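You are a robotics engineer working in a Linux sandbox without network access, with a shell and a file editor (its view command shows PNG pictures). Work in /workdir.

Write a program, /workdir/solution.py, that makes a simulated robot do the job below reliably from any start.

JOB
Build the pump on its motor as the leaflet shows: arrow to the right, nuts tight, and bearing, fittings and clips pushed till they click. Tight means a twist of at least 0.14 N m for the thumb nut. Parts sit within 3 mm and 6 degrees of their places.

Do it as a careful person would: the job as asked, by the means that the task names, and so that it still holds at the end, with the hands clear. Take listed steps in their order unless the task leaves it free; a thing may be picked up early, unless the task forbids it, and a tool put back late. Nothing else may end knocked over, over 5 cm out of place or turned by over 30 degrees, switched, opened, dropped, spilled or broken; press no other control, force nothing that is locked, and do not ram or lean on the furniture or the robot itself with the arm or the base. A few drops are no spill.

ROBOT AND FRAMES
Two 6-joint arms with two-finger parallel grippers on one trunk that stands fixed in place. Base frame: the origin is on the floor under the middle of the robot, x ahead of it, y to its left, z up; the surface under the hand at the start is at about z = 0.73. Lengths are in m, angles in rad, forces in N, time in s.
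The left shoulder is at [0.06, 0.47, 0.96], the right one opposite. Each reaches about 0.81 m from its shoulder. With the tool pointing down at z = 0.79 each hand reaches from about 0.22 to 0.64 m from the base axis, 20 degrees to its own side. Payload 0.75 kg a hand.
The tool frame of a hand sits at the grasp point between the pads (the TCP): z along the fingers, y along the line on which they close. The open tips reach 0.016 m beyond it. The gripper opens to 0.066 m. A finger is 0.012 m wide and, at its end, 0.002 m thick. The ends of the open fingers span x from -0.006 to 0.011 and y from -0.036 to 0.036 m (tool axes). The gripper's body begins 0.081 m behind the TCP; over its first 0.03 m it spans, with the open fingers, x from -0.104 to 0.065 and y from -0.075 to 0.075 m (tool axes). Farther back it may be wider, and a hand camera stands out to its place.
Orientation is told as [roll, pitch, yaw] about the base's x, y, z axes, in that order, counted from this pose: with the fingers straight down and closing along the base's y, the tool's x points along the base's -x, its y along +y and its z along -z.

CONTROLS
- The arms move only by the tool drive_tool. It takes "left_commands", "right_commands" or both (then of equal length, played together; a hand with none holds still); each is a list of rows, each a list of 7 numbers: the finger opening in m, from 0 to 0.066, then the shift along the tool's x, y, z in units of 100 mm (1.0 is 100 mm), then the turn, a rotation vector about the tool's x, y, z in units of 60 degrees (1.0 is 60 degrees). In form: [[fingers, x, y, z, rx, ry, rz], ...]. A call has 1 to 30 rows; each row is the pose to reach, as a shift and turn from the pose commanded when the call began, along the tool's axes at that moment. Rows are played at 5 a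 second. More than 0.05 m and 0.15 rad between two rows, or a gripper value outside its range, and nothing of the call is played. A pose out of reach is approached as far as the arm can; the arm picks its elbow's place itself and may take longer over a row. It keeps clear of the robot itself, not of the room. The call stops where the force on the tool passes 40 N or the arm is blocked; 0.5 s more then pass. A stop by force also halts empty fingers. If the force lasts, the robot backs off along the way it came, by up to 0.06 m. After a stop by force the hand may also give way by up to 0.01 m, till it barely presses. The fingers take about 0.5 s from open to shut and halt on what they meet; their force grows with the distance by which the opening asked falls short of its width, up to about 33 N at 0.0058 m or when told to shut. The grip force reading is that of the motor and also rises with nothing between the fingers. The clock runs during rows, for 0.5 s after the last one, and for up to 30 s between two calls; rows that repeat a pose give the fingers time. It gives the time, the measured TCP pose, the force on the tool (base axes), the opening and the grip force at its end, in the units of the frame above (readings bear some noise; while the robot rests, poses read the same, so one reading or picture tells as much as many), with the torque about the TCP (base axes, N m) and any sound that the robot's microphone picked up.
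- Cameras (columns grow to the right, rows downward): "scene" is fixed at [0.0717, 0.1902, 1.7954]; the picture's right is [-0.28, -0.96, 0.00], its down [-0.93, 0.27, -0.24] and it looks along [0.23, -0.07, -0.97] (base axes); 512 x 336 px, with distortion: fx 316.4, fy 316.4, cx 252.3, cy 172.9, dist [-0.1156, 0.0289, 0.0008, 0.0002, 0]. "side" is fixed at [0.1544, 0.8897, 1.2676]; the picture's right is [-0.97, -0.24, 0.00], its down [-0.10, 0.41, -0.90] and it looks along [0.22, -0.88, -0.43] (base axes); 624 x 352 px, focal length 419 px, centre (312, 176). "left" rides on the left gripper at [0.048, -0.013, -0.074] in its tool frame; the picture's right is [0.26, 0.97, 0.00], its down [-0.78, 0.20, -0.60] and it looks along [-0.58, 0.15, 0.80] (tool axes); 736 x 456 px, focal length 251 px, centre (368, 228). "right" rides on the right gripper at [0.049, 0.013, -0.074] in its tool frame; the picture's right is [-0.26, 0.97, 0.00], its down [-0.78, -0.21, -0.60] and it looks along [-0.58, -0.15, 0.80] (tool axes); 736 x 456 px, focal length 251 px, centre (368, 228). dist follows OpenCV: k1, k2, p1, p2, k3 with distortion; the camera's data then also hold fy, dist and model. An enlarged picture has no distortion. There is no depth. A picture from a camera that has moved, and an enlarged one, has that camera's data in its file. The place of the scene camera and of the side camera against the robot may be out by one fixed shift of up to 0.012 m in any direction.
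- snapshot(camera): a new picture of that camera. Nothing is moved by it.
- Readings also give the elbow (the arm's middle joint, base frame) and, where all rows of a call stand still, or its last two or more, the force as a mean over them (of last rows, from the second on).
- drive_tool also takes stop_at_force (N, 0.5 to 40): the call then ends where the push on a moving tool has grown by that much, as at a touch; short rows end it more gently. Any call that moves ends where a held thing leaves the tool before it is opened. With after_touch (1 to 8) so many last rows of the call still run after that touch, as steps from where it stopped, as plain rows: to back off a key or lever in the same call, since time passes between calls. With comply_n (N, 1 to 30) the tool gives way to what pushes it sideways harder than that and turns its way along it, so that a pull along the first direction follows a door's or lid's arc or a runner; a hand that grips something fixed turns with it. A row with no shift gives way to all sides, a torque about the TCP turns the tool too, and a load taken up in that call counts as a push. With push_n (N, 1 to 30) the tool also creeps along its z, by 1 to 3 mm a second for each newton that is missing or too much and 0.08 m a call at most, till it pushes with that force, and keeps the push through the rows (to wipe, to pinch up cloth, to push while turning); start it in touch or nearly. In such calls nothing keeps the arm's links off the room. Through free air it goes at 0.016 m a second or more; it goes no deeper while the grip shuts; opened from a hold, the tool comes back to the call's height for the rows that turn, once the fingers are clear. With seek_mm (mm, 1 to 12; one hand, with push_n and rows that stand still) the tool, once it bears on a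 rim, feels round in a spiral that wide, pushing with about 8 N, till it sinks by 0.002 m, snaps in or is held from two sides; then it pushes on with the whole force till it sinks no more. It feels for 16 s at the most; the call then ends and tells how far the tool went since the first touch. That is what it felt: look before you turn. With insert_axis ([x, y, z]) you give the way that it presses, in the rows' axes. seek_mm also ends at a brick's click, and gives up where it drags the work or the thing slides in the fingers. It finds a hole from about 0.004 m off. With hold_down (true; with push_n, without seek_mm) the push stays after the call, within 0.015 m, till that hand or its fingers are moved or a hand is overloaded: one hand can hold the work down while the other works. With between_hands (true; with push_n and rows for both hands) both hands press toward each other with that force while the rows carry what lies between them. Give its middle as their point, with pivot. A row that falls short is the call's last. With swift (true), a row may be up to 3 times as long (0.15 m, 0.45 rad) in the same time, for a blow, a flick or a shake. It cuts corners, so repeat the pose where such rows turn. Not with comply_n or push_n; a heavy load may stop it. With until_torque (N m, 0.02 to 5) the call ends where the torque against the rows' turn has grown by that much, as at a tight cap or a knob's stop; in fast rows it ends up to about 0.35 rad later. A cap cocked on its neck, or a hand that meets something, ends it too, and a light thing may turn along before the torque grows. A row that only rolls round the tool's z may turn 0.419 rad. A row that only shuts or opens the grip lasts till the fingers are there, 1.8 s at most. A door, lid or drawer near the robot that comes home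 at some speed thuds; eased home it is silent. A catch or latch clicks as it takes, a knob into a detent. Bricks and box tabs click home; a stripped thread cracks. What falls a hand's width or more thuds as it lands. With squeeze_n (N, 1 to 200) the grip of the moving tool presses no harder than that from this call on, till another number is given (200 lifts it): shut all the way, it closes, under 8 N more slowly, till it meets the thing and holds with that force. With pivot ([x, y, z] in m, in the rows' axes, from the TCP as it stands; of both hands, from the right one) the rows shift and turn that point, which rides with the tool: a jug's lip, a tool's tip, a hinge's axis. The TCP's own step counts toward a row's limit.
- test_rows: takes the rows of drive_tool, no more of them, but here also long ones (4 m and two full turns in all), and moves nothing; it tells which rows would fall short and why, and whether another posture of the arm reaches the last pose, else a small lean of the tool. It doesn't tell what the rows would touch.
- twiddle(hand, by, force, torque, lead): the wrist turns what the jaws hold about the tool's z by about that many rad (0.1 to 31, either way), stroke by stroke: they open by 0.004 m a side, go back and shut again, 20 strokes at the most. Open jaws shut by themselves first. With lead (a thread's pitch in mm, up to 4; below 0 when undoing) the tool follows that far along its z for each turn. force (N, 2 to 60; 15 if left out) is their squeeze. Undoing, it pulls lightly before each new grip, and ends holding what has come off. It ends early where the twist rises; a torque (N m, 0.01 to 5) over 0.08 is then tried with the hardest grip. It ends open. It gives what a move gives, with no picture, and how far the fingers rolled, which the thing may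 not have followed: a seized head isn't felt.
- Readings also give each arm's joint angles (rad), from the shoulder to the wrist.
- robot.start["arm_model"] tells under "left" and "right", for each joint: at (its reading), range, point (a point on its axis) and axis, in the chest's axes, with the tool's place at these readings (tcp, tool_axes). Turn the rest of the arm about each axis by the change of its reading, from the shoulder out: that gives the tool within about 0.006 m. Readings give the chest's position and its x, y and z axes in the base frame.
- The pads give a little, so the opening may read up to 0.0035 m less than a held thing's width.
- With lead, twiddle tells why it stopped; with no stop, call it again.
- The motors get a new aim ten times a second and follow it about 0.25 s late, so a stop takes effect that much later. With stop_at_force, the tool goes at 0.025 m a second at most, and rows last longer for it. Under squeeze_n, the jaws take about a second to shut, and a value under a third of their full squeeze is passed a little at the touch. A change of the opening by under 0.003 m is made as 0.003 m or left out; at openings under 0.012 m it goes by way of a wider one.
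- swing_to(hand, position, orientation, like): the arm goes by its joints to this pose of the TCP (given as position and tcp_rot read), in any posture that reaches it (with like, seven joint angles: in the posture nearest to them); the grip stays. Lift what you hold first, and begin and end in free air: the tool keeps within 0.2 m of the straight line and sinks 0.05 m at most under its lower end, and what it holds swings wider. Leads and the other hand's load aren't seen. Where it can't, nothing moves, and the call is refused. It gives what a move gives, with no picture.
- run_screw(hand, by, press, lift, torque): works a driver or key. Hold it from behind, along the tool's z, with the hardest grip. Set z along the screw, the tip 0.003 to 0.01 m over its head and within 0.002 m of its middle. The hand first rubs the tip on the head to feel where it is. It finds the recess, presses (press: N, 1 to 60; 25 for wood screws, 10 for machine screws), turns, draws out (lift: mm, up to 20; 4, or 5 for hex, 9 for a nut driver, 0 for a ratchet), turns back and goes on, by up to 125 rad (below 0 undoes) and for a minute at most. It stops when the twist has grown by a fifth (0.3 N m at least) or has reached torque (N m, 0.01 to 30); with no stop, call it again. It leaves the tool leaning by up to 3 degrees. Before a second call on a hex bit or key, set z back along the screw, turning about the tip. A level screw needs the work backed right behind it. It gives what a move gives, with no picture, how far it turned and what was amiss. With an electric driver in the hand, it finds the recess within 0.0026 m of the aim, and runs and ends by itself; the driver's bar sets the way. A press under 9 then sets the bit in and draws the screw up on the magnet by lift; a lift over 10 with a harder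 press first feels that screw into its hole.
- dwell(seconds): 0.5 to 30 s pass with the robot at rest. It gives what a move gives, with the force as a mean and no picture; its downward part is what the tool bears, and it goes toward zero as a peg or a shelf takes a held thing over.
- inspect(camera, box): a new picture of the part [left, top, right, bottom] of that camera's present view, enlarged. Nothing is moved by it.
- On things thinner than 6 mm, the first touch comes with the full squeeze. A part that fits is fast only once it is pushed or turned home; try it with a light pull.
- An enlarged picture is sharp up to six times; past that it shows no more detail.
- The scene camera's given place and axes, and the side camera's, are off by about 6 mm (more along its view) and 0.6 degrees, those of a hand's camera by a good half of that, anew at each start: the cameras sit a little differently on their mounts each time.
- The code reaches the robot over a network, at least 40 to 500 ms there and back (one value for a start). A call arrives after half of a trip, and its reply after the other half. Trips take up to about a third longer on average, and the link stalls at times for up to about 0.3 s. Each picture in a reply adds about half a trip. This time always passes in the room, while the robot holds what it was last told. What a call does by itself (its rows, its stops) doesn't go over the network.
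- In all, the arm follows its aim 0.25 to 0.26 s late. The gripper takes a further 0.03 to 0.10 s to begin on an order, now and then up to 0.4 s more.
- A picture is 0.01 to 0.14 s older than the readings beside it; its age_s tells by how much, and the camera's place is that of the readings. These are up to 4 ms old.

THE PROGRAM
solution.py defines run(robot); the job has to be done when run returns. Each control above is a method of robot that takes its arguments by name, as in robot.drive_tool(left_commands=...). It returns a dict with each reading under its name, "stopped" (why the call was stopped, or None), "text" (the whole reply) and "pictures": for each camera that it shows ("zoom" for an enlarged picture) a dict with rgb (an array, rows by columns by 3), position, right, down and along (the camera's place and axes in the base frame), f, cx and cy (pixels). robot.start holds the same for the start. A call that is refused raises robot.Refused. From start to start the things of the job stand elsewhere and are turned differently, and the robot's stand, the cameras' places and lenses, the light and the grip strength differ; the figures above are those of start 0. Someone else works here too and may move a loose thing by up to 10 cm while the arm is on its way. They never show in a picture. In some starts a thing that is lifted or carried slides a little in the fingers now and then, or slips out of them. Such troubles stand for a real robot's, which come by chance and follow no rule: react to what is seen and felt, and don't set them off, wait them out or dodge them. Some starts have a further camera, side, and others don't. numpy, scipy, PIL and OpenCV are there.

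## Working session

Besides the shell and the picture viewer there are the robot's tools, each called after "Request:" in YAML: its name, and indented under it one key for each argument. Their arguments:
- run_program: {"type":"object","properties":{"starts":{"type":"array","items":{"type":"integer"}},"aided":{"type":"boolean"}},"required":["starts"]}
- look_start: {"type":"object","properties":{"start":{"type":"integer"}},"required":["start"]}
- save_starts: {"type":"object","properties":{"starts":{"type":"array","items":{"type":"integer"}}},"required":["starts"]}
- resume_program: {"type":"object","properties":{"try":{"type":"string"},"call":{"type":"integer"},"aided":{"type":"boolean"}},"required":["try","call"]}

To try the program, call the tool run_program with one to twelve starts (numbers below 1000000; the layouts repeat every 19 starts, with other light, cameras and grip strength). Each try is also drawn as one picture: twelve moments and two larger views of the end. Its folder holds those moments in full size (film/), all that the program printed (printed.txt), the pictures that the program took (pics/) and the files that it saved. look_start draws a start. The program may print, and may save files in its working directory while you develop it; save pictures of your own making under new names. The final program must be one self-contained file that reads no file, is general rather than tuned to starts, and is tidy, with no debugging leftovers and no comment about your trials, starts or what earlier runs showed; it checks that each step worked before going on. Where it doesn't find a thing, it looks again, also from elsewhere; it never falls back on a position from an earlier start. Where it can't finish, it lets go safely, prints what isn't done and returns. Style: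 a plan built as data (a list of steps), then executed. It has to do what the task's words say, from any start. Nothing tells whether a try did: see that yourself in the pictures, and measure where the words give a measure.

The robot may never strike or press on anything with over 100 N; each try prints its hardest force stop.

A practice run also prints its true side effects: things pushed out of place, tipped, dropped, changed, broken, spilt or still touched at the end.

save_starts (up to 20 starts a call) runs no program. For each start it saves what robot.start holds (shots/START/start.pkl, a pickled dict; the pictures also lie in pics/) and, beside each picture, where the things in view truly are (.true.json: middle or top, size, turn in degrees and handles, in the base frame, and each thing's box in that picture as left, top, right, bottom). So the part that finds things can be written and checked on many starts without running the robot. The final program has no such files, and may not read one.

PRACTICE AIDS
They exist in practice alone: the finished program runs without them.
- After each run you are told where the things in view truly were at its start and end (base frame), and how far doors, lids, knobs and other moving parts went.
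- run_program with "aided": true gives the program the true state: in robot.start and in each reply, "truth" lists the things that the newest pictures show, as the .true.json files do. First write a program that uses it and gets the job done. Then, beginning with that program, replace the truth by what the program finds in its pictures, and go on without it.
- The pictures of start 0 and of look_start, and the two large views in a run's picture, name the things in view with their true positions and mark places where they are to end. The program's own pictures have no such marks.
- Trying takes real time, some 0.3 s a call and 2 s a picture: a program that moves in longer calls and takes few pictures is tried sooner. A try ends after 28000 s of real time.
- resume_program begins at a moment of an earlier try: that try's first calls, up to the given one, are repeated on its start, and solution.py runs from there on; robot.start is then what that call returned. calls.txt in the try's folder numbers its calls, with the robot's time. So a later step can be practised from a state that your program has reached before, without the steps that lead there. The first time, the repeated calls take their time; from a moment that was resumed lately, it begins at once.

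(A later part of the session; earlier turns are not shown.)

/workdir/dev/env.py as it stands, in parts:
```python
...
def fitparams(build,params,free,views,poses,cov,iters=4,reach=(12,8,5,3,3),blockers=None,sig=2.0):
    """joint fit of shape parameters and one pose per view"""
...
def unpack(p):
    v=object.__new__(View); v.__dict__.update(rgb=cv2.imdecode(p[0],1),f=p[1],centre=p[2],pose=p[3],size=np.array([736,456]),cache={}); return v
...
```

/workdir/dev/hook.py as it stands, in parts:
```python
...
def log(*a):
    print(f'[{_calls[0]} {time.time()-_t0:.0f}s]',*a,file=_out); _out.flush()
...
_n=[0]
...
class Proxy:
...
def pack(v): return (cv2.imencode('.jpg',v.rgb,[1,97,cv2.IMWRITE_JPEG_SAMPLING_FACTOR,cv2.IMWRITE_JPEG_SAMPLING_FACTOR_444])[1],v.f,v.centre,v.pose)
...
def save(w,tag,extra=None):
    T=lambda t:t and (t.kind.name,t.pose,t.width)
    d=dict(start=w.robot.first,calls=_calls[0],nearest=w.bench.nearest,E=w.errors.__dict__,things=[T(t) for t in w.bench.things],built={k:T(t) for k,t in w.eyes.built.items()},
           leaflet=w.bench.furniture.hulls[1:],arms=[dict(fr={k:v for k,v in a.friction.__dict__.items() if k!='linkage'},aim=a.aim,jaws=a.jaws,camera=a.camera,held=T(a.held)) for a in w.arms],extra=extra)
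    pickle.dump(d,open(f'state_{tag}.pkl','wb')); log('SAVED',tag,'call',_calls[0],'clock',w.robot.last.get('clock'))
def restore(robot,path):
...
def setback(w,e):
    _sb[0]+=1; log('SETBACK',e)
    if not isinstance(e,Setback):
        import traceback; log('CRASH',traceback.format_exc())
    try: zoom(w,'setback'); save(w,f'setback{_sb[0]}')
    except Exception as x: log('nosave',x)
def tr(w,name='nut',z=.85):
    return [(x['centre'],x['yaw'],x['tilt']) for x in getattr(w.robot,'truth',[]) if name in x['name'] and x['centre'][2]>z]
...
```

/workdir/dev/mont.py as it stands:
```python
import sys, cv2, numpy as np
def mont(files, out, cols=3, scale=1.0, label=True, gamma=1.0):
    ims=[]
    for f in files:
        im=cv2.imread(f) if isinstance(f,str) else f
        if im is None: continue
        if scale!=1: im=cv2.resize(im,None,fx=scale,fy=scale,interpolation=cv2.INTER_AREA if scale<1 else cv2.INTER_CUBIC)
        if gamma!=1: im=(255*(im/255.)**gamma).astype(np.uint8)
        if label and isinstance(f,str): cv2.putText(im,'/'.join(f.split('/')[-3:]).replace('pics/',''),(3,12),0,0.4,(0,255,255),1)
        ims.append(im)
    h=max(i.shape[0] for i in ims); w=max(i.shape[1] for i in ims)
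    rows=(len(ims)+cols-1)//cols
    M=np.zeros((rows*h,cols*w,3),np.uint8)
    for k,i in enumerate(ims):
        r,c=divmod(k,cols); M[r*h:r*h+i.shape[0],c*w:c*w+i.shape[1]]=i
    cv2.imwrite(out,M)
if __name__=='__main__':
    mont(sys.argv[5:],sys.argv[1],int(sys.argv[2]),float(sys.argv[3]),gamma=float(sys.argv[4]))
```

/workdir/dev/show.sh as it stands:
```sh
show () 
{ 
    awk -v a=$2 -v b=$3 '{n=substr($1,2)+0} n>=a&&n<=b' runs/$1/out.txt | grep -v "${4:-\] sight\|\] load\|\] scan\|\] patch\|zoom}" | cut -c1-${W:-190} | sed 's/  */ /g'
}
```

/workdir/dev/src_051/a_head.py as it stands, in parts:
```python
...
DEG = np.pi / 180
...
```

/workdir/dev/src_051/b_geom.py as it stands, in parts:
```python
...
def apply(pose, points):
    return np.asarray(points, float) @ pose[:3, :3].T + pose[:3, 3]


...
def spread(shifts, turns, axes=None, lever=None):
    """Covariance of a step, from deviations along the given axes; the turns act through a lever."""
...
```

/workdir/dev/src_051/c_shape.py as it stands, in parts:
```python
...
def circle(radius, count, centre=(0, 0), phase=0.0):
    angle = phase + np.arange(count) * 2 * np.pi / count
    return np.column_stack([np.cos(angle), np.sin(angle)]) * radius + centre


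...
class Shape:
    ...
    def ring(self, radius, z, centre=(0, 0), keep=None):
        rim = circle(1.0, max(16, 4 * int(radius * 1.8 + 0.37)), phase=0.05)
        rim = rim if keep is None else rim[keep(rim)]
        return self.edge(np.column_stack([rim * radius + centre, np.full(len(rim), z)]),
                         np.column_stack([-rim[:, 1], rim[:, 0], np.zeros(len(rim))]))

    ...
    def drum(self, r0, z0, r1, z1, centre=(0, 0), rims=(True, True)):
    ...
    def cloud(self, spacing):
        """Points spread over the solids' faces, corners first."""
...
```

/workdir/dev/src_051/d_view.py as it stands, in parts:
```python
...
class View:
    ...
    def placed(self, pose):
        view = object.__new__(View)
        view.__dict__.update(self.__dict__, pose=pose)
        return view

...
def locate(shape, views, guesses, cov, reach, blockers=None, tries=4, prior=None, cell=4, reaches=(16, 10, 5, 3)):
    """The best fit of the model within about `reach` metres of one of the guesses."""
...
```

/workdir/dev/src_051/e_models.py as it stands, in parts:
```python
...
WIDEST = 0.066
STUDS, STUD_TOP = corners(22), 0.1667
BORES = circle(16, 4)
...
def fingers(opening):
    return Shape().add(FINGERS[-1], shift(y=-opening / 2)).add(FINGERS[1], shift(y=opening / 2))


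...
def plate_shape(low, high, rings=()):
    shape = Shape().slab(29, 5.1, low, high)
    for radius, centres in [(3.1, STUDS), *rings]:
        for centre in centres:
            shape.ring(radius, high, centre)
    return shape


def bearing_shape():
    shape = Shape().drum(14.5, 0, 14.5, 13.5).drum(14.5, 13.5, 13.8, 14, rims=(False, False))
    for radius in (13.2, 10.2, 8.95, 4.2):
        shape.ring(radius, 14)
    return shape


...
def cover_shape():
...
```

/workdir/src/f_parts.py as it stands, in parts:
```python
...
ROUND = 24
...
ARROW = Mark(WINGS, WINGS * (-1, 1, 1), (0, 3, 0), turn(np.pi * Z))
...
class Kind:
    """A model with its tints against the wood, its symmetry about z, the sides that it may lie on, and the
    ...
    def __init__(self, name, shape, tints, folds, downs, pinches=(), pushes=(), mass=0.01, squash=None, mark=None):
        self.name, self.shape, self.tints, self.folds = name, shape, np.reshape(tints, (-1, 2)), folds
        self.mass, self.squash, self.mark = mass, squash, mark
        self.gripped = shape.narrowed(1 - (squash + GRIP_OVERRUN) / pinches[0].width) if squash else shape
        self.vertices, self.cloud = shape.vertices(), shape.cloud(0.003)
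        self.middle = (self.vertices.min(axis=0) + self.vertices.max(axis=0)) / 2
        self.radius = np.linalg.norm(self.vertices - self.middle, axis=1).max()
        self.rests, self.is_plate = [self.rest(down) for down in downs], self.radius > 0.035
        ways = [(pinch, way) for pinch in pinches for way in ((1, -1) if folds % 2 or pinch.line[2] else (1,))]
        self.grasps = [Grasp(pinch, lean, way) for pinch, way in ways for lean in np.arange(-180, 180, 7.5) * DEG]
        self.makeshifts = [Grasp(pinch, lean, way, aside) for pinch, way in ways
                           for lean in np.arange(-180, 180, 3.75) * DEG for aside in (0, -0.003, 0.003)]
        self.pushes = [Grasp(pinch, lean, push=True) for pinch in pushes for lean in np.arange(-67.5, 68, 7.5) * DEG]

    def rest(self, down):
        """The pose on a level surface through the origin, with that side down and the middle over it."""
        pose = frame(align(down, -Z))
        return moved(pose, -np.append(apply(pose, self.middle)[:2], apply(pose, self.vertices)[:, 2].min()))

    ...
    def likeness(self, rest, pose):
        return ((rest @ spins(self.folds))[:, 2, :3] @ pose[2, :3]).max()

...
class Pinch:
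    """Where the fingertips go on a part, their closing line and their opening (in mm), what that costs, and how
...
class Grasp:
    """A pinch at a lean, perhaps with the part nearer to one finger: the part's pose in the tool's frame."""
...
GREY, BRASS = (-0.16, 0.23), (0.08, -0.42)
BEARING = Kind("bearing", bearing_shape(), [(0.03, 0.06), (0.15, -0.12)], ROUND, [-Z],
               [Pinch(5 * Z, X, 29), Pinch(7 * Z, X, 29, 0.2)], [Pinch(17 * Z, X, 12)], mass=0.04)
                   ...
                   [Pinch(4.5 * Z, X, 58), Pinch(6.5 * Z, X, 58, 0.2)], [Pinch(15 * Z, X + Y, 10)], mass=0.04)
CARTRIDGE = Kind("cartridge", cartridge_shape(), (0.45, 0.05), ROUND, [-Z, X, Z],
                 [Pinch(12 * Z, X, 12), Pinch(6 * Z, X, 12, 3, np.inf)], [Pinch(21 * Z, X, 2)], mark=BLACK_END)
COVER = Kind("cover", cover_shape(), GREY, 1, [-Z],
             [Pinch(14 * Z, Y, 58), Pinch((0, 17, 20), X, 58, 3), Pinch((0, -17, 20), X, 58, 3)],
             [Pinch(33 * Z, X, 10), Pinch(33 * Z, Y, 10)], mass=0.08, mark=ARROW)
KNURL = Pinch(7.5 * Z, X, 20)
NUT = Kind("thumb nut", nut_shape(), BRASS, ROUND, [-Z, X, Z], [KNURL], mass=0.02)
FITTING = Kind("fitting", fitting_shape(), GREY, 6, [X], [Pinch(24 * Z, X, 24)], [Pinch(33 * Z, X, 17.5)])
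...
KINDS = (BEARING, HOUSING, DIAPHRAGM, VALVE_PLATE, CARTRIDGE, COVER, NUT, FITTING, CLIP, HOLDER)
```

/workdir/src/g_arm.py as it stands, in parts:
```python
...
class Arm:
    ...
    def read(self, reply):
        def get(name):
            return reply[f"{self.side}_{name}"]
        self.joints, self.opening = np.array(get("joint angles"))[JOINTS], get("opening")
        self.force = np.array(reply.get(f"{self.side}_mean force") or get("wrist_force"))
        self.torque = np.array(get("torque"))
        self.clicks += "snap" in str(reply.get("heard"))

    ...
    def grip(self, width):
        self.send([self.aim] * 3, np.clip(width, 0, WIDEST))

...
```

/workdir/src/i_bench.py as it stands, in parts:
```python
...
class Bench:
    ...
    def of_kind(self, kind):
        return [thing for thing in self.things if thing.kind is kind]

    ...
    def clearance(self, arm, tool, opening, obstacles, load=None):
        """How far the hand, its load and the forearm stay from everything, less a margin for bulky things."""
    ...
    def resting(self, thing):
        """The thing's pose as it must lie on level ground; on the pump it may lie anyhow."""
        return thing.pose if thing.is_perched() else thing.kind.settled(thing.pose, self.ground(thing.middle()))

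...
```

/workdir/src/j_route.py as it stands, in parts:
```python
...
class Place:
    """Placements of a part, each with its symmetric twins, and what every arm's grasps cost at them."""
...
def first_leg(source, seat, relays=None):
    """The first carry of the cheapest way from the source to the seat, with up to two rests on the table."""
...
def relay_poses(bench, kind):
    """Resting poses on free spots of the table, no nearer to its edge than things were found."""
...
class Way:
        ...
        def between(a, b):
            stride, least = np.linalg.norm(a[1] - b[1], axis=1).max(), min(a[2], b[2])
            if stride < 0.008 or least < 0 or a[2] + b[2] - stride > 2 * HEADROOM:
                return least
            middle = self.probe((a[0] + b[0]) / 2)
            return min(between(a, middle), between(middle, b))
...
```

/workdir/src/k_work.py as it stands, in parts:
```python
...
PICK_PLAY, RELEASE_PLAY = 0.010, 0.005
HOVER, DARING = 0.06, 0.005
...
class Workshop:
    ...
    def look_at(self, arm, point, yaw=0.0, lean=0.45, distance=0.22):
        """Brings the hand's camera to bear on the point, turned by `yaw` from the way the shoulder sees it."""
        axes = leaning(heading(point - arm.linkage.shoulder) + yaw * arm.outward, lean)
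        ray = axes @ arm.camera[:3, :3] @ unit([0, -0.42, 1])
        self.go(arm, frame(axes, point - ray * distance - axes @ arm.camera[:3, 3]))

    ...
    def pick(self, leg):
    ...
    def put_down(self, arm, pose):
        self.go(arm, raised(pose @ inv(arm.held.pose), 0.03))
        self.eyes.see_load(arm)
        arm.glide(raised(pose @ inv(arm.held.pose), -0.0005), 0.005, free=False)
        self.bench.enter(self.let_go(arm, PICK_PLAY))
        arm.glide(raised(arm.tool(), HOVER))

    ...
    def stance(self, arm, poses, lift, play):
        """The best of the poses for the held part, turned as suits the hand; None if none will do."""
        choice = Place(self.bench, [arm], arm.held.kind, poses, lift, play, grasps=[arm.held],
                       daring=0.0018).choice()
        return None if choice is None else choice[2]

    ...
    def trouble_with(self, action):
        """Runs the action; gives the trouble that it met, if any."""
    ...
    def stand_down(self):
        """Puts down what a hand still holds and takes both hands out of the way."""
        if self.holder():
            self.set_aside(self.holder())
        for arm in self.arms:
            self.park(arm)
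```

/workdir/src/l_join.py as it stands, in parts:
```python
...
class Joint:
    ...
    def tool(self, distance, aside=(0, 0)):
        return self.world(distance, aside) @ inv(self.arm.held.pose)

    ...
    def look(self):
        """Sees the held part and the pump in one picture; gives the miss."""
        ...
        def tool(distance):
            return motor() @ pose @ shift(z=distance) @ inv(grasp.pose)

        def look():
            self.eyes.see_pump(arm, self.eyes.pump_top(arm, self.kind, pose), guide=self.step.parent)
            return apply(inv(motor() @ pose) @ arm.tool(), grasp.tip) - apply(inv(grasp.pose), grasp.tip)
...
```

```bash
cd /workdir && cp -r src dev/src_057 && cat dev/ed.py dev/build.sh && sed -n 12,40p dev/hook.py | cut -c1-260
```

```text
def sub(f,a,b):
    f='/workdir/src/'+f if '/' not in f else f
    s=open(f).read(); assert s.count(a)==1,(f,a,s.count(a)); open(f,'w').write(s.replace(a,b))
def between(f,a,b,new):
    f='/workdir/src/'+f if '/' not in f else f
    s=open(f).read(); i=s.index(a); j=s.index(b,i+1) if b else len(s); open(f,'w').write(s[:i]+new+s[j:])
#!/bin/bash
# usage: build.sh [extra dev files]  -> /workdir/solution.py
cd /workdir; { for f in src/*.py; do cat $f; echo; echo; done; for f in "$@"; do cat dev/$f; echo; done; } > solution.py; python3 -m py_compile solution.py && wc -l solution.py
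        if not len(t.points): continue
        m,w=t.misses(pose,1.5)
        for p,ww in zip(t.pixels,w): cv2.circle(im,(int(p[0]*16),int(p[1]*16)),18,(0,255,0) if ww>0.3 else (255,0,255),-1,cv2.LINE_AA,4)
    return im
_n=[0]
def drawfit(fit,name):
    os.makedirs('fits',exist_ok=True); t=fit.traces[0]; im=(255*(t.view.rgb[:,:,::-1]/255.)**.7).astype(np.uint8).copy()
    if len(t.points):
        w=t.misses(fit.pose,1.5)[1]
        for p,ww in zip(t.view.project(apply(fit.pose,t.points))[0],w): cv2.circle(im,(int(p[0]*16),int(p[1]*16)),18,(0,255,0) if ww>0.3 else (255,0,255),-1,cv2.LINE_AA,4)
    _n[0]+=1; f=f'fits/{_n[0]:04d}_{name}.jpg'; cv2.putText(im,f'{_n[0]} {name} s={fit.support:.2f} z={fit.surprise:.1f}',(4,448),0,.6,(0,255,255),2); cv2.imwrite(f,im,[1,88]); return _n[0]
class Proxy:
    def __init__(s,r): s._r=r; s.start=s.first=r.start; s.Refused=r.Refused; s.last=r.start
    def __getattr__(s,n):
        f=getattr(s._r,n)
        def g(**k):
            _calls[0]+=1; r=f(**k)
            if 'truth' in r: s.truth=r['truth']
            extra=[x for x in r if 'sound' in x or 'hear' in x]
            for l in r.get("text","").split("\n"):
                if "out of reach" in l: log("   ROBOT SHORT",l)
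            if r.get('stopped') or extra: log('   ROBOT',n,r.get('stopped'),[(x,r[x]) for x in extra])
            s.last=r; return r
        return g
def pack(v): return (cv2.imencode('.jpg',v.rgb,[1,97,cv2.IMWRITE_JPEG_SAMPLING_FACTOR,cv2.IMWRITE_JPEG_SAMPLING_FACTOR_444])[1],v.f,v.centre,v.pose)
def keep_scan(g,marked):
    os.makedirs('fits',exist_ok=True); _n[0]+=1
    px,d=g.view.project(GRID); im=(255*(sample(g.view.rgb,px)[:,:,::-1]/255.)**.7).astype(np.uint8); im[~g.view.holds(px)|(d<.05)]=0
    im=np.ascontiguousarray(im); cv2.drawContours(im,cv2.findContours(marked,cv2.RETR_LIST,cv2.CHAIN_APPROX_NONE)[0],-1,(0,255,0),1)
```

```bash
cd /workdir && ls start0/pics; python3 - <<'E'
import cv2,glob
for f in glob.glob('/workdir/runs/0[0-1]*/pics/*zoom*')[:0]: print(f)
E
ls pics | head; cat dev/t91.py
```

```text
000_left.json
000_left.png
000_right.json
000_right.png
000_scene.json
000_scene.png
000_side.json
000_side.png
exec(open('/workdir/dev/env.py').read())
log=lambda *a:None
import sys
rng=np.random.default_rng(int(sys.argv[1]))
for st,k in (('valve_plate',4),('clip_1',23)):
  for run in ('055_start38','055_start20'):
    w=state(f'/workdir/runs/{run}/state_{st}.pkl'); j=PLAN[k].joint(w,PLAN[k]); kind=j.kind
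    others=[t for t in w.bench.things if t.kind is not kind]
    for rest in kind.rests:
        out=[]
        for trial in range(3):
            while True:
                p=np.array([rng.uniform(.27,.55),rng.uniform(-.35,.35),TABLE]); w.bench.things=list(others)
                if cKDTree(w.bench.obstacles()[:,:2]).query(p[:2])[0]>.03: break
            pose=shift(*p)@turn(rng.uniform(-3,3)*Z)@rest; seq=[]
            for n in range(5):
                w.bench.things=others+[Thing(kind,pose)]
                t0=time.time()
                try: leg=w.choose(kind,w.errors.motor()@j.places@shift(z=j.short),j.world()[:3,2]*j.lead)
                except Setback as e: seq.append('IMP'); break
                if leg.daring: seq.append('MAKESHIFT'); break
                seq.append(f'{leg.cost:.0f}')
                if leg.rest is None: seq.append('ok'); break
                pose=kind.settled(leg.rest,TABLE)
            out.append(f'{p[:2].round(2)} '+' '.join(seq))
        print(kind.name,rest[2,:3].round(),out,flush=True)
```

```bash
cd /workdir && cat > dev/e1.py <<'E'
from dev.ed import *
sub('f_parts.py','''        self.grasps = [Grasp(pinch, lean, way) for pinch, way in ways for lean in np.arange(-180, 180, 7.5) * DEG]
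        self.makeshifts = [Grasp(pinch, lean, way, aside) for pinch, way in ways
                           for lean in np.arange(-180, 180, 3.75) * DEG for aside in (0, -0.003, 0.003)]
''','''        self.grasps = [Grasp(pinch, lean, way) for pinch, way in ways for lean in self.leans(pinch, way, 7.5)]
        self.makeshifts = [Grasp(pinch, lean, way, aside) for pinch, way in ways
                           for lean in self.leans(pinch, way, 3.75) for aside in (0, -0.003, 0.003)]
''')
sub('f_parts.py','''    def rest(self, down):
''','''    def leans(self, pinch, way, step):
        """The leans at which the fingers pass whatever stands out beyond the pinch."""
        proud = self.cloud[np.abs((self.cloud - pinch.point) @ pinch.line) > pinch.width / 2 + 0.002]
        jaws = fingers(pinch.width)
        return [lean for lean in np.arange(-180, 180, step) * DEG
                if not len(proud) or jaws.clearance(apply(Grasp(pinch, lean, way).pose, proud)) > 0.0015]

    def rest(self, down):
''')
between('f_parts.py','BEARING = Kind(','CARTRIDGE = Kind(','''BEARING = Kind("bearing", bearing_shape(), [(0.03, 0.06), (0.15, -0.12)], ROUND, [-Z, X],
               [Pinch(5 * Z, X, 29), Pinch(7 * Z, X, 29, 0.2)], [Pinch(17 * Z, X, 12)], mass=0.04)
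HOUSING = Kind("bearing housing", plate_shape(0, 22, [(17.2, [(0, 0)])]), GREY, 4, [-Z, X, Z],
               [Pinch(9 * Z, X, 58), Pinch(13 * Z, X, 58, 1, np.inf)], [Pinch(25 * Z, X, 44)], mass=0.08)
DIAPHRAGM = Kind("diaphragm", plate_shape(7, 11, [(6.56, BORES), (8.63, BORES)]).drum(10, 0, 10, 7), (0.17, -0.34),
                 4, [-Z], [Pinch(6 * Z, X, 58)], [Pinch(14 * Z, X + Y, 10)], squash=0.0015)
VALVE_PLATE = Kind("valve plate", plate_shape(0, 12, [(6.32, BORES)]), GREY, 4, [-Z, X, Z],
                   [Pinch(4.5 * Z, X, 58), Pinch(6.5 * Z, X, 58, 0.2)], [Pinch(15 * Z, X + Y, 10)], mass=0.04)
''')
between('f_parts.py','COVER = Kind(','KNURL =','''COVER = Kind("cover", cover_shape(), GREY, 1, [-Z, Y, -Y, Z],
             [Pinch(14 * Z, Y, 58), *(Pinch((0, y, 15), X, 58, 1.5, np.inf) for y in (-19, 19))],
             [Pinch(33 * Z, X, 10), Pinch(33 * Z, Y, 10)], mass=0.08, mark=ARROW)
''')
sub('f_parts.py','ROUND, [-Z, X, Z], [KNURL]','ROUND, [-Z, X, Z, 4.2 * X - 4 * Z], [KNURL]')
E
python3 dev/e1.py 2>&1 || PYTHONPATH=. python3 dev/e1.py; cat > dev/t93.py <<'E'
import time; t0=time.time()
exec(open('/workdir/dev/env.py').read()); print(time.time()-t0)
for k in KINDS: print(k.name,len(k.grasps),len(k.makeshifts),[r[2,3].round(4) for r in k.rests])
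for y in (-19,19,21): print(y,[np.round(np.array(COVER.leans(Pinch((0,y,15),X,58),1,7.5))/DEG)])
E
python3 dev/t93.py
```

```text
0.7575829029083252
bearing 96 576 [np.float64(0.0), np.float64(0.0145)]
bearing housing 96 576 [np.float64(0.0), np.float64(0.029), np.float64(0.022)]
diaphragm 48 288 [np.float64(0.0)]
valve plate 96 576 [np.float64(0.0), np.float64(0.029), np.float64(0.012)]
cartridge 96 576 [np.float64(0.0), np.float64(0.006), np.float64(0.018)]
cover 208 1236 [np.float64(0.0), np.float64(0.029), np.float64(0.029), np.float64(0.03)]
thumb nut 48 288 [np.float64(0.0), np.float64(0.01), np.float64(0.014), np.float64(0.0043)]
fitting 48 288 [np.float64(0.012)]
clip 288 1728 [np.float64(0.0065), np.float64(0.0), np.float64(0.014), np.float64(0.034)]
holder 0 0 [np.float64(0.0)]
-19 [array([-180., -172., -165., -158., -150., -142., -135., -128., -120., -112., -105.,  -98.,  -90.,  -82.,  -75.,  -68.,  -60.,  -52.,  -45.,  -38.,  -30.,  -22.,  -15.,
         -7.,    0.,    7.,   15.,  172.])]
19 [array([-180., -172., -165.,   -7.,    0.,    7.,   15.,   22.,   30.,   38.,   45.,   52.,   60.,   68.,   75.,   82.,   90.,   98.,  105.,  112.,  120.,  128.,  135.,
        142.,  150.,  158.,  165.,  172.])]
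21 [array([-180., -172., -165.,  -15.,   -7.,    0.,    7.,   15.,   22.,   30.,   38.,   45.,   52.,   60.,   68.,   75.,   82.,   90.,   98.,  105.,  112.,  120.,  128.,
        135.,  142.,  150.,  158.,  165.,  172.])]
```

```bash
cd /workdir && grep "SAVED survey" runs/057_start41/out.txt; cat > dev/x_t.py <<'E'
def flip(w,kind,k):
    things=w.bench.of_kind(kind); poses=[w.bench.resting(t) for t in things]
    src=Place(w.bench,w.arms,kind,poses,HOVER*Z,PICK_PLAY,things)
    goals=[p for p in relay_poses(w.bench,kind) if kind.likeness(kind.rests[k],p)>.99]
    dst=Place(w.bench,w.arms,kind,goals,HOVER*Z,PICK_PLAY)
    leg=first_leg(src,dst); log('FLIP',kind.name,k,leg and (leg.arm.side,leg.grasp.lean/DEG,leg.cost))
    w.pick(leg); pose=w.stance(leg.arm,goals,HOVER*Z,PICK_PLAY); w.put_down(leg.arm,pose)
    log('TRUE',tr(w,kind.name.split()[-1],0))
    return leg.arm,apply(pose,kind.middle)
def shots(w,arm,p,tag,looks):
    for yaw,lean in looks:
        w.look_at(arm,p,yaw,lean,.2); arm.grip(WIDEST); v=arm.look(p[None],.05); _n[0]+=1
        cv2.imwrite(f'fits/{_n[0]:04d}_{tag}.jpg',(255*(v.rgb[:,:,::-1]/255.)**.7).astype(np.uint8))
        pickle.dump((pack(v.placed(arm.tool()@v.pose)),w.bench.things[-1].pose),open(f'view_{tag}_{_n[0]}.pkl','wb'))
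def run(robot):
    w,_=restore(Proxy(robot),'/workdir/runs/057_start41/state_survey.pkl')
    for kind in (COVER,HOUSING,VALVE_PLATE):
        tag=kind.name.split()[-1]
        try:
            arm,p=flip(w,kind,1); shots(w,arm,p,tag+'_side',[(.8,.4),(-.8,.4)])
            arm,p=flip(w,kind,len(kind.rests)-1); shots(w,arm,p,tag+'_under',[(0,.2),(.6,.5)])
            save(w,tag)
        except Exception as e:
            setback(w,e); w.trouble_with(w.regain); w.trouble_with(w.stand_down)
    w.stand_down()
E
dev/build.sh hook.py x_a.py x_t.py; sed -n 1,3p runs/057_start41/calls.txt
```

```text
[110 190s] SAVED survey call 110 clock None
2579 solution.py
1 4.3 s drive_tool
2 5.8 s drive_tool
3 7.1 s drive_tool
```

Request:
resume_program:
  try: "057_start41"
  call: 110
  aided: true

```text
start 41: the program ran to its end; ended at 479 s after 157 calls; force stops 0; side effects: none; picture: runs/058_start41/film.png
truly, at the start (base frame, m): bearing housing middle [0.276, 0.059, 0.741], turned -29.0 degrees; pump diaphragm middle [0.246, 0.406, 0.735], turned 89.0 degrees; valve plate middle [0.252, 0.193, 0.736], turned 110.0 degrees; valve cartridge middle [0.328, 0.303, 0.736], turned -1.0 degrees; valve cartridge middle [0.575, 0.226, 0.739], turned 130.0 degrees; valve cartridge middle [0.454, 0.161, 0.739], turned -148.0 degrees; valve cartridge middle [0.579, 0.324, 0.739], turned 105.0 degrees; pump cover middle [0.401, -0.389, 0.745], turned 2.0 degrees; drive bearing middle [0.365, 0.119, 0.737], turned -46.0 degrees; thumb nut middle [0.274, -0.086, 0.737], turned 96.0 degrees; thumb nut middle [0.281, -0.135, 0.737], turned -159.0 degrees; thumb nut middle [0.439, -0.119, 0.737], turned 174.0 degrees; thumb nut middle [0.491, -0.264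, 0.737], turned -3.0 degrees; port fitting middle [0.315, 0.363, 0.742], turned 71.0 degrees; port clip middle [0.499, -0.183, 0.737], turned -5.0 degrees; port fitting middle [0.37, -0.232, 0.742], turned 82.0 degrees
truly, at the end (base frame, m): bearing housing middle [0.273, 0.081, 0.741], turned 0.0 degrees; pump diaphragm middle [0.246, 0.406, 0.735], turned 89.0 degrees; valve plate middle [0.506, 0.276, 0.736], turned 179.0 degrees; valve cartridge middle [0.328, 0.303, 0.736], turned -1.0 degrees; valve cartridge middle [0.575, 0.226, 0.739], turned 130.0 degrees; valve cartridge middle [0.454, 0.161, 0.739], turned -148.0 degrees; valve cartridge middle [0.579, 0.324, 0.739], turned 105.0 degrees; pump cover middle [0.213, -0.324, 0.745], turned 33.0 degrees; drive bearing middle [0.365, 0.119, 0.737], turned -46.0 degrees; thumb nut middle [0.274, -0.086, 0.737], turned 96.0 degrees; thumb nut middle [0.281, -0.135, 0.737], turned -159.0 degrees; thumb nut middle [0.439, -0.119, 0.737], turned 174.0 degrees; port fitting middle [0.315, 0.363, 0.742], turned 71.0 degrees; port clip middle [0.499, -0.183, 0.737], turned -5.0 degrees; port fitting middle [0.37, -0.232, 0.742], turned 82.0 degrees; port clip middle [0.481, -0.32, 0.737], turned 19.0 degrees
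```

```bash
cd /workdir && grep "FLIP\|TRUE\|SETB\|CRASH\|ROBOT" runs/058_start41/out.txt | cut -c1-170; f=runs/058_start41/fits; python3 dev/mont.py dev/m.png 4 0.52 1 $f/*_side.jpg $f/*_under.jpg
```

```text
[110 80s] FLIP cover 1 ('right', np.float64(-29.999999999999996), np.float64(3.203731280714454))
[131 112s] TRUE [([0.292, -0.308, 0.759], 15.0, 90)]
[137 119s] FLIP cover 3 ('right', np.float64(-135.0), np.float64(3.4097174508747434))
[152 142s]    ROBOT drive_tool stopped in row 14 (right hand): the held thing left the tool; the commanded pose is now the measured one []
[152 142s] SETBACK the right arm was stopped on its way
[159 151s] FLIP bearing housing 1 ('left', np.float64(-37.5), np.float64(1.7947217043862453))
[184 186s] TRUE [([0.422, 0.371, 0.759], 134.0, 90)]
[191 196s] FLIP bearing housing 2 ('left', np.float64(142.5), np.float64(1.998363407895093))
[209 225s] TRUE [([0.273, 0.081, 0.741], 0.0, 180)]
[215 232s] FLIP valve plate 1 ('left', np.float64(-37.5), np.float64(1.8190375053130161))
[235 262s] TRUE [([0.422, 0.371, 0.759], -46.0, 90)]
[242 273s] FLIP valve plate 2 ('left', np.float64(142.5), np.float64(2.057896173186887))
[260 299s] TRUE [([0.506, 0.276, 0.736], 179.0, 180)]
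```

View /workdir/dev/m.png

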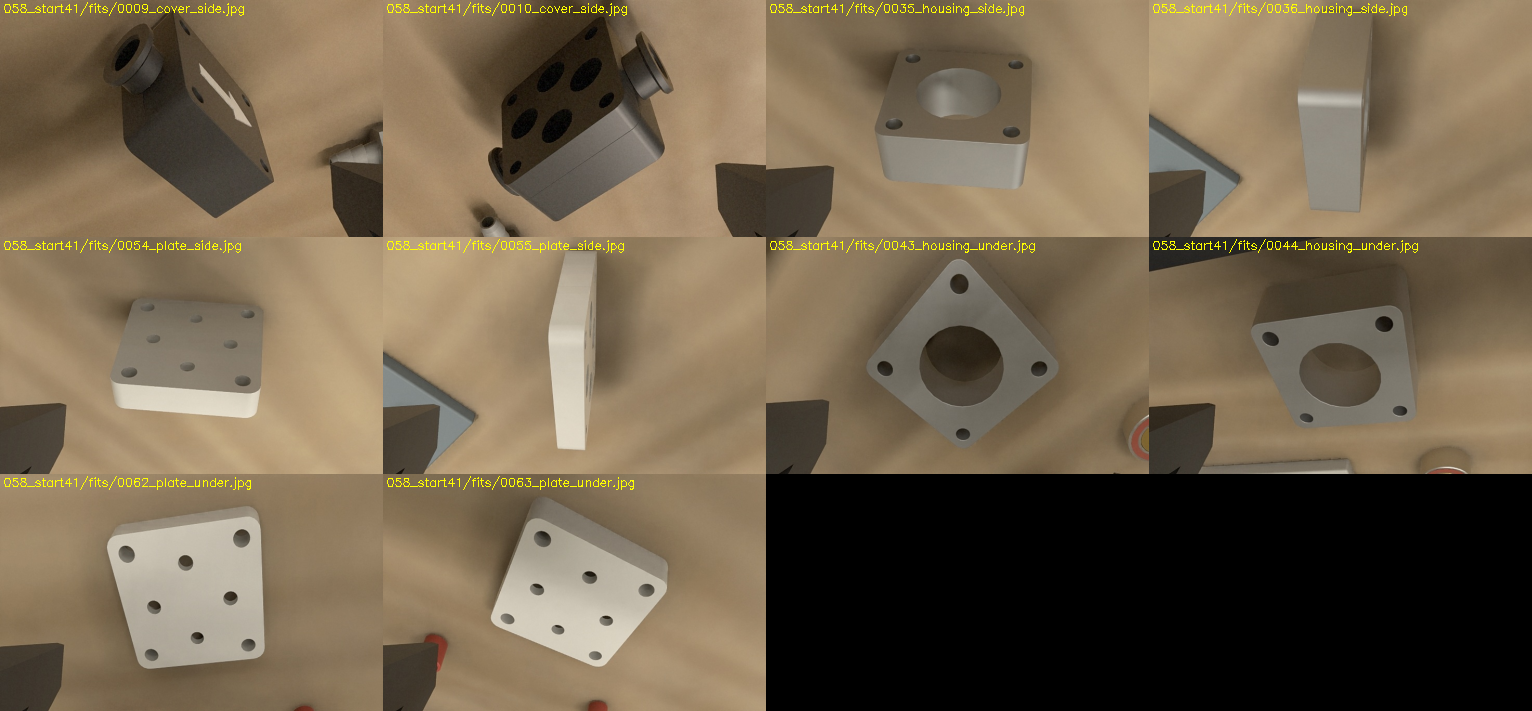

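```bash
cd /workdir && cat > dev/t94.py <<'E'
exec(open('/workdir/dev/env.py').read())
def under(h,r,d):
    s=plate_shape(0,h)
    for c in STUDS: s.ring(3.1,0,c)
    for c in (circle(d,4) if d else [(0,0)]): s.ring(r,0,c)
    return s
for tag,h,r,d in (('housing_under',22,17,0),('plate_under',12,2.8,16),('cover_side_10',30,6.5,16)):
    for f in sorted(glob.glob(f'/workdir/runs/058_start41/view_{tag}*.pkl')):
        p,P=pickle.load(open(f,'rb')); v=unpack(p)
        fit=locate(under(h,r,d),[v],[P],spread(.005,3*DEG),.012)
        pr,ps=fitparams(lambda r,d:under(h,r,d if tag[0]!='h' else 0),dict(r=r,d=d),['r','d'] if d else ['r'],[v],[fit.pose],spread(.003,2*DEG))
        print(tag,fit.support)
E
python3 dev/t94.py; source dev/show.sh; show 057_start44 222 262
```

```text
r=16.91(0.02)
housing_under 0.8575030215336449
r=16.90(0.02)
housing_under 0.8568636798437284
r=2.82(0.02), d=15.97(0.03)
plate_under 0.9672632922266843
r=2.80(0.02), d=15.97(0.03)
plate_under 0.9574864987810592
r=7.44(0.02), d=16.04(0.03)
cover_side_10 0.6629042376133513
[223 358s] miss [-2.35 1.4 -1.03]
[225 359s] miss [0.77 2.04 0.84]
[227 361s] miss [-0.59 1.48 -0.49]
[228 361s] grip 0.0565
[230 364s] held [-0.09 -1.46 -0.42 0.54 0.22 -0.08] [-0.66 0.03 -0.92 0.33 0.44 -0.26]
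[232 370s] J [-0. 0.6 73.6 0. -0. 0.2] F [-2. -1. -0.] [([0.46, -0.05, 0.916], 90.0, 0)]
[234 372s] J [-0.1 0.7 60.6 0. 0.1 0.1] F [-0. -0. -1.] [([0.46, -0.05, 0.902], 90.0, 0)]
[236 375s] J [-0.1 -0.4 53. -0.8 -3.7 -0.5] F [2. 2. 0.] [([0.461, -0.049, 0.895], 89.0, 4)]
[238 378s] J [ 0.3 -0.7 50. -7.2 -4.8 -1.3] F [ 0. 0. -0.] [([0.46, -0.05, 0.892], 88.0, 9)]
[240 381s] J [ 0.3 0.1 58.1 -5.5 -1.1 0.4] F [ 1. -0. -1.] [([0.46, -0.05, 0.9], 90.0, 6)]
[242 384s] J [-1.6 -1.1 59.7 -0.4 0.1 -0.2] F [ 2. 2. -0.] [([0.462, -0.048, 0.901], 90.0, 1)]
[244 386s] J [-0.4 0.6 60.1 0.1 0.2 0.2] F [2. 2. 0.] [([0.46, -0.05, 0.902], 90.0, 0)]
[246 389s] SETBACK the diaphragm can't be made out in the fingers
[247 390s] SAVED setback1 call 247 clock None
[251 395s] J [ -0.1 -1.5 53.9 -26.2 0.8 0.2] F [1. 3. 0.] [([0.46, -0.049, 0.888], 90.0, 13)]
[253 399s] J [ -0.6 -1.8 47.7 -15. 0.1 0.7] F [ 1. 2. -0.] [([0.46, -0.049, 0.888], 90.0, 13)]
[255 402s] J [ -0. -2.7 49.8 -15.2 -1.1 0.6] F [ 1. 2. -0.] [([0.46, -0.049, 0.888], 90.0, 13)]
[257 405s] J [ 0.1 -3.6 50.1 -14.5 -1.4 0.6] F [-1. 1. -1.] [([0.46, -0.049, 0.888], 90.0, 13)]
[259 408s] J [ 0.3 -4.6 49.5 -14. -1.7 0.5] F [ 0. -0. -1.] [([0.46, -0.049, 0.888], 90.0, 13)]
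[261 412s] SETBACK the diaphragm can't be made out in the fingers
[262 412s] SAVED setback2 call 262 clock None
```

```bash
cd /workdir && source dev/show.sh; show 057_start44 236 256 zoom | grep "load" ; f=runs/057_start44/fits; ls $f | sed -n 140,175p | tr '\n' ' '
```

```text
[236 375s] load 154 s=0.90 z=6.3 n=741 [ 2.68 0.63 17.38]
[238 378s] load 156 s=0.88 z=8.4 n=751 [ 2.86 1.49 15.83]
[240 381s] load 158 s=0.88 z=4.0 n=771 [ 2.06 1.63 16.17]
[242 384s] load 160 s=0.88 z=0.3 n=760 [ 2. 1.63 16.25]
[244 386s] load 162 s=0.87 z=0.3 n=779 [ 2. 1.64 16.23]
[246 389s] load 164 s=0.32 z=4.2 n=768 [ 2.72 1.44 17.51]
[246 389s] load 165 s=0.33 z=2.5 n=754 [ 2.9 1.72 18.55]
[251 395s] load 167 s=0.09 z=3.6 n=718 [ 1.89 1.21 13.46]
[251 395s] load 168 s=0.43 z=7.4 n=643 [ 2.54 5.84 34.55]
[253 399s] load 170 s=0.37 z=4.4 n=721 [ 2.33 6.52 38.24]
[253 399s] load 171 s=0.76 z=4.0 n=679 [-4.42 6.52 43.01]
[255 402s] load 173 s=0.28 z=5.4 n=749 [-10.44 7.5 45.72]
[255 402s] load 174 s=0.81 z=5.0 n=721 [-14.79 6.74 49.33]
0140_sight.jpg 0141_sight.jpg 0142_side_done.jpg 0143_scan.jpg 0144_sight.jpg 0145_sight.jpg 0146_sight.jpg 0147_sight.jpg 0148_sight.jpg 0149_load.jpg 0150_load.jpg 0151_sight.jpg 0152_load.jpg 0153_sight.jpg 0154_load.jpg 0155_sight.jpg 0156_load.jpg 0157_sight.jpg 0158_load.jpg 0159_sight.jpg 0160_load.jpg 0161_sight.jpg 0162_load.jpg 0163_sight.jpg 0164_load.jpg 0165_load.jpg 0166_side_setback.jpg 0167_load.jpg 0168_load.jpg 0169_sight.jpg 0170_load.jpg 0171_load.jpg 0172_sight.jpg 0173_load.jpg 0174_load.jpg 0175_sight.jpg 
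```

```bash
cd /workdir && f=runs/057_start44/fits; python3 dev/mont.py dev/m.png 3 0.62 1 $f/0152* $f/0156* $f/0162* $f/0165* $f/0166* $f/0171*; for r in 055 057; do for d in runs/${r}_*; do echo -n "$(basename $d): "; awk '/ STEP /{p=($4=="diaphragm")} p&&/ J /{n++} p&&/SETBACK/{s++} p&&/PUSH/{u++} END{print n" looks",s+0" setbacks",u+0" pushes"}' $d/out.txt; done; done
```

```text
055_start20: 12 looks 0 setbacks 0 pushes
055_start23: 8 looks 0 setbacks 0 pushes
055_start24: 8 looks 0 setbacks 0 pushes
055_start29: 7 looks 0 setbacks 0 pushes
055_start33: 5 looks 0 setbacks 0 pushes
055_start35: 8 looks 1 setbacks 0 pushes
055_start37: 6 looks 0 setbacks 0 pushes
055_start38: 5 looks 1 setbacks 0 pushes
057_start39: 5 looks 0 setbacks 0 pushes
057_start40: 6 looks 0 setbacks 0 pushes
057_start41: 16 looks 0 setbacks 0 pushes
057_start42: 6 looks 0 setbacks 0 pushes
057_start43: 5 looks 0 setbacks 0 pushes
057_start44: 16 looks 19 setbacks 0 pushes
057_start45: 6 looks 0 setbacks 0 pushes
057_start46: 5 looks 0 setbacks 0 pushes
057_start47: 9 looks 0 setbacks 0 pushes
057_start48: 4 looks 1 setbacks 0 pushes
057_start49: 6 looks 0 setbacks 0 pushes
057_start50: 5 looks 0 setbacks 0 pushes
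```

View /workdir/dev/m.png

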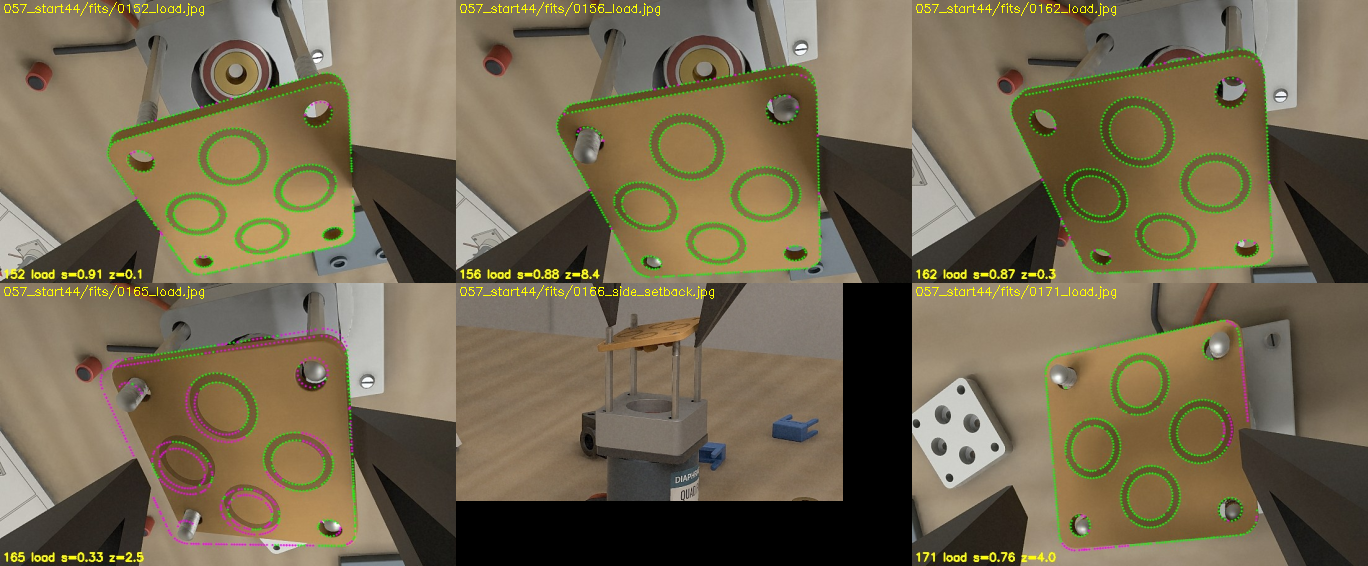

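```bash
cd /workdir && source dev/show.sh; show 057_start42 122 146; grep -h "'pop'\|pop" runs/05*/out.txt | cut -c1-140 | head -20; grep -ho "('heard', [^)]*)" runs/05*/out.txt | sort | uniq -c
```

```text
[123 213s] J [ 0.7 -0.9 87.1 -0.2 0.2 0. ] F [-0. -1. -1.] [([0.511, 0.0, 0.916], 69.0, 0)]
[125 217s] J [ 0.5 0. 15.4 -0. -0.1 -0. ] F [ 1. -1. -0.] [([0.51, 0.001, 0.844], 69.0, 0)]
[127 220s] J [-0.2 -0.4 7.4 -0.2 0.2 0. ] F [ 2. -2. -2.] [([0.51, 0.0, 0.836], 69.0, 0)]
[129 222s] J [-0. -0.2 2.1 -0.4 0. 0. ] F [ 1. -2. -3.] [([0.51, 0.0, 0.831], 68.0, 0)]
[130 224s] leant 7
[131 225s] J [ 0.1 -0.2 1.8 -0.4 0.1 0. ] F [ 2. -3. 5.] []
[132 227s] leant 12
[133 228s] J [ 0.2 -0.3 1.8 -0.3 -0.2 -0. ] F [ 1. -2. 6.] []
[134 229s] leant 16
[135 230s] J [ 0.1 -0.1 1.9 -0.5 -0.3 -0. ] F [ 2. -2. 8.] []
[136 232s] leant 20
[137 233s] J [ 0.1 0.8 2.1 -0.1 0.1 -0. ] F [ 3. -2. 5.] []
[138 235s] ROBOT drive_tool None [('heard', 'snap')]
[138 235s] leant 24
[139 236s] ROBOT drive_tool None [('heard', 'pop')]
[142 239s] CHECK bearing [ 0.19 -0.31 1.74 -0.34 -0.37 0. ]
[143 240s] SAVED bearing call 143 clock None
[143 240s] STEP bearing housing
[143 240s] LEG bearing housing right 38 True 0.7 [ 347.58 -117. 741.14] 0.0
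[139 236s]    ROBOT drive_tool None [('heard', 'pop')]
      1 ('heard', 'pop')
    148 ('heard', 'snap')
      8 ('heard', 'thud')
```

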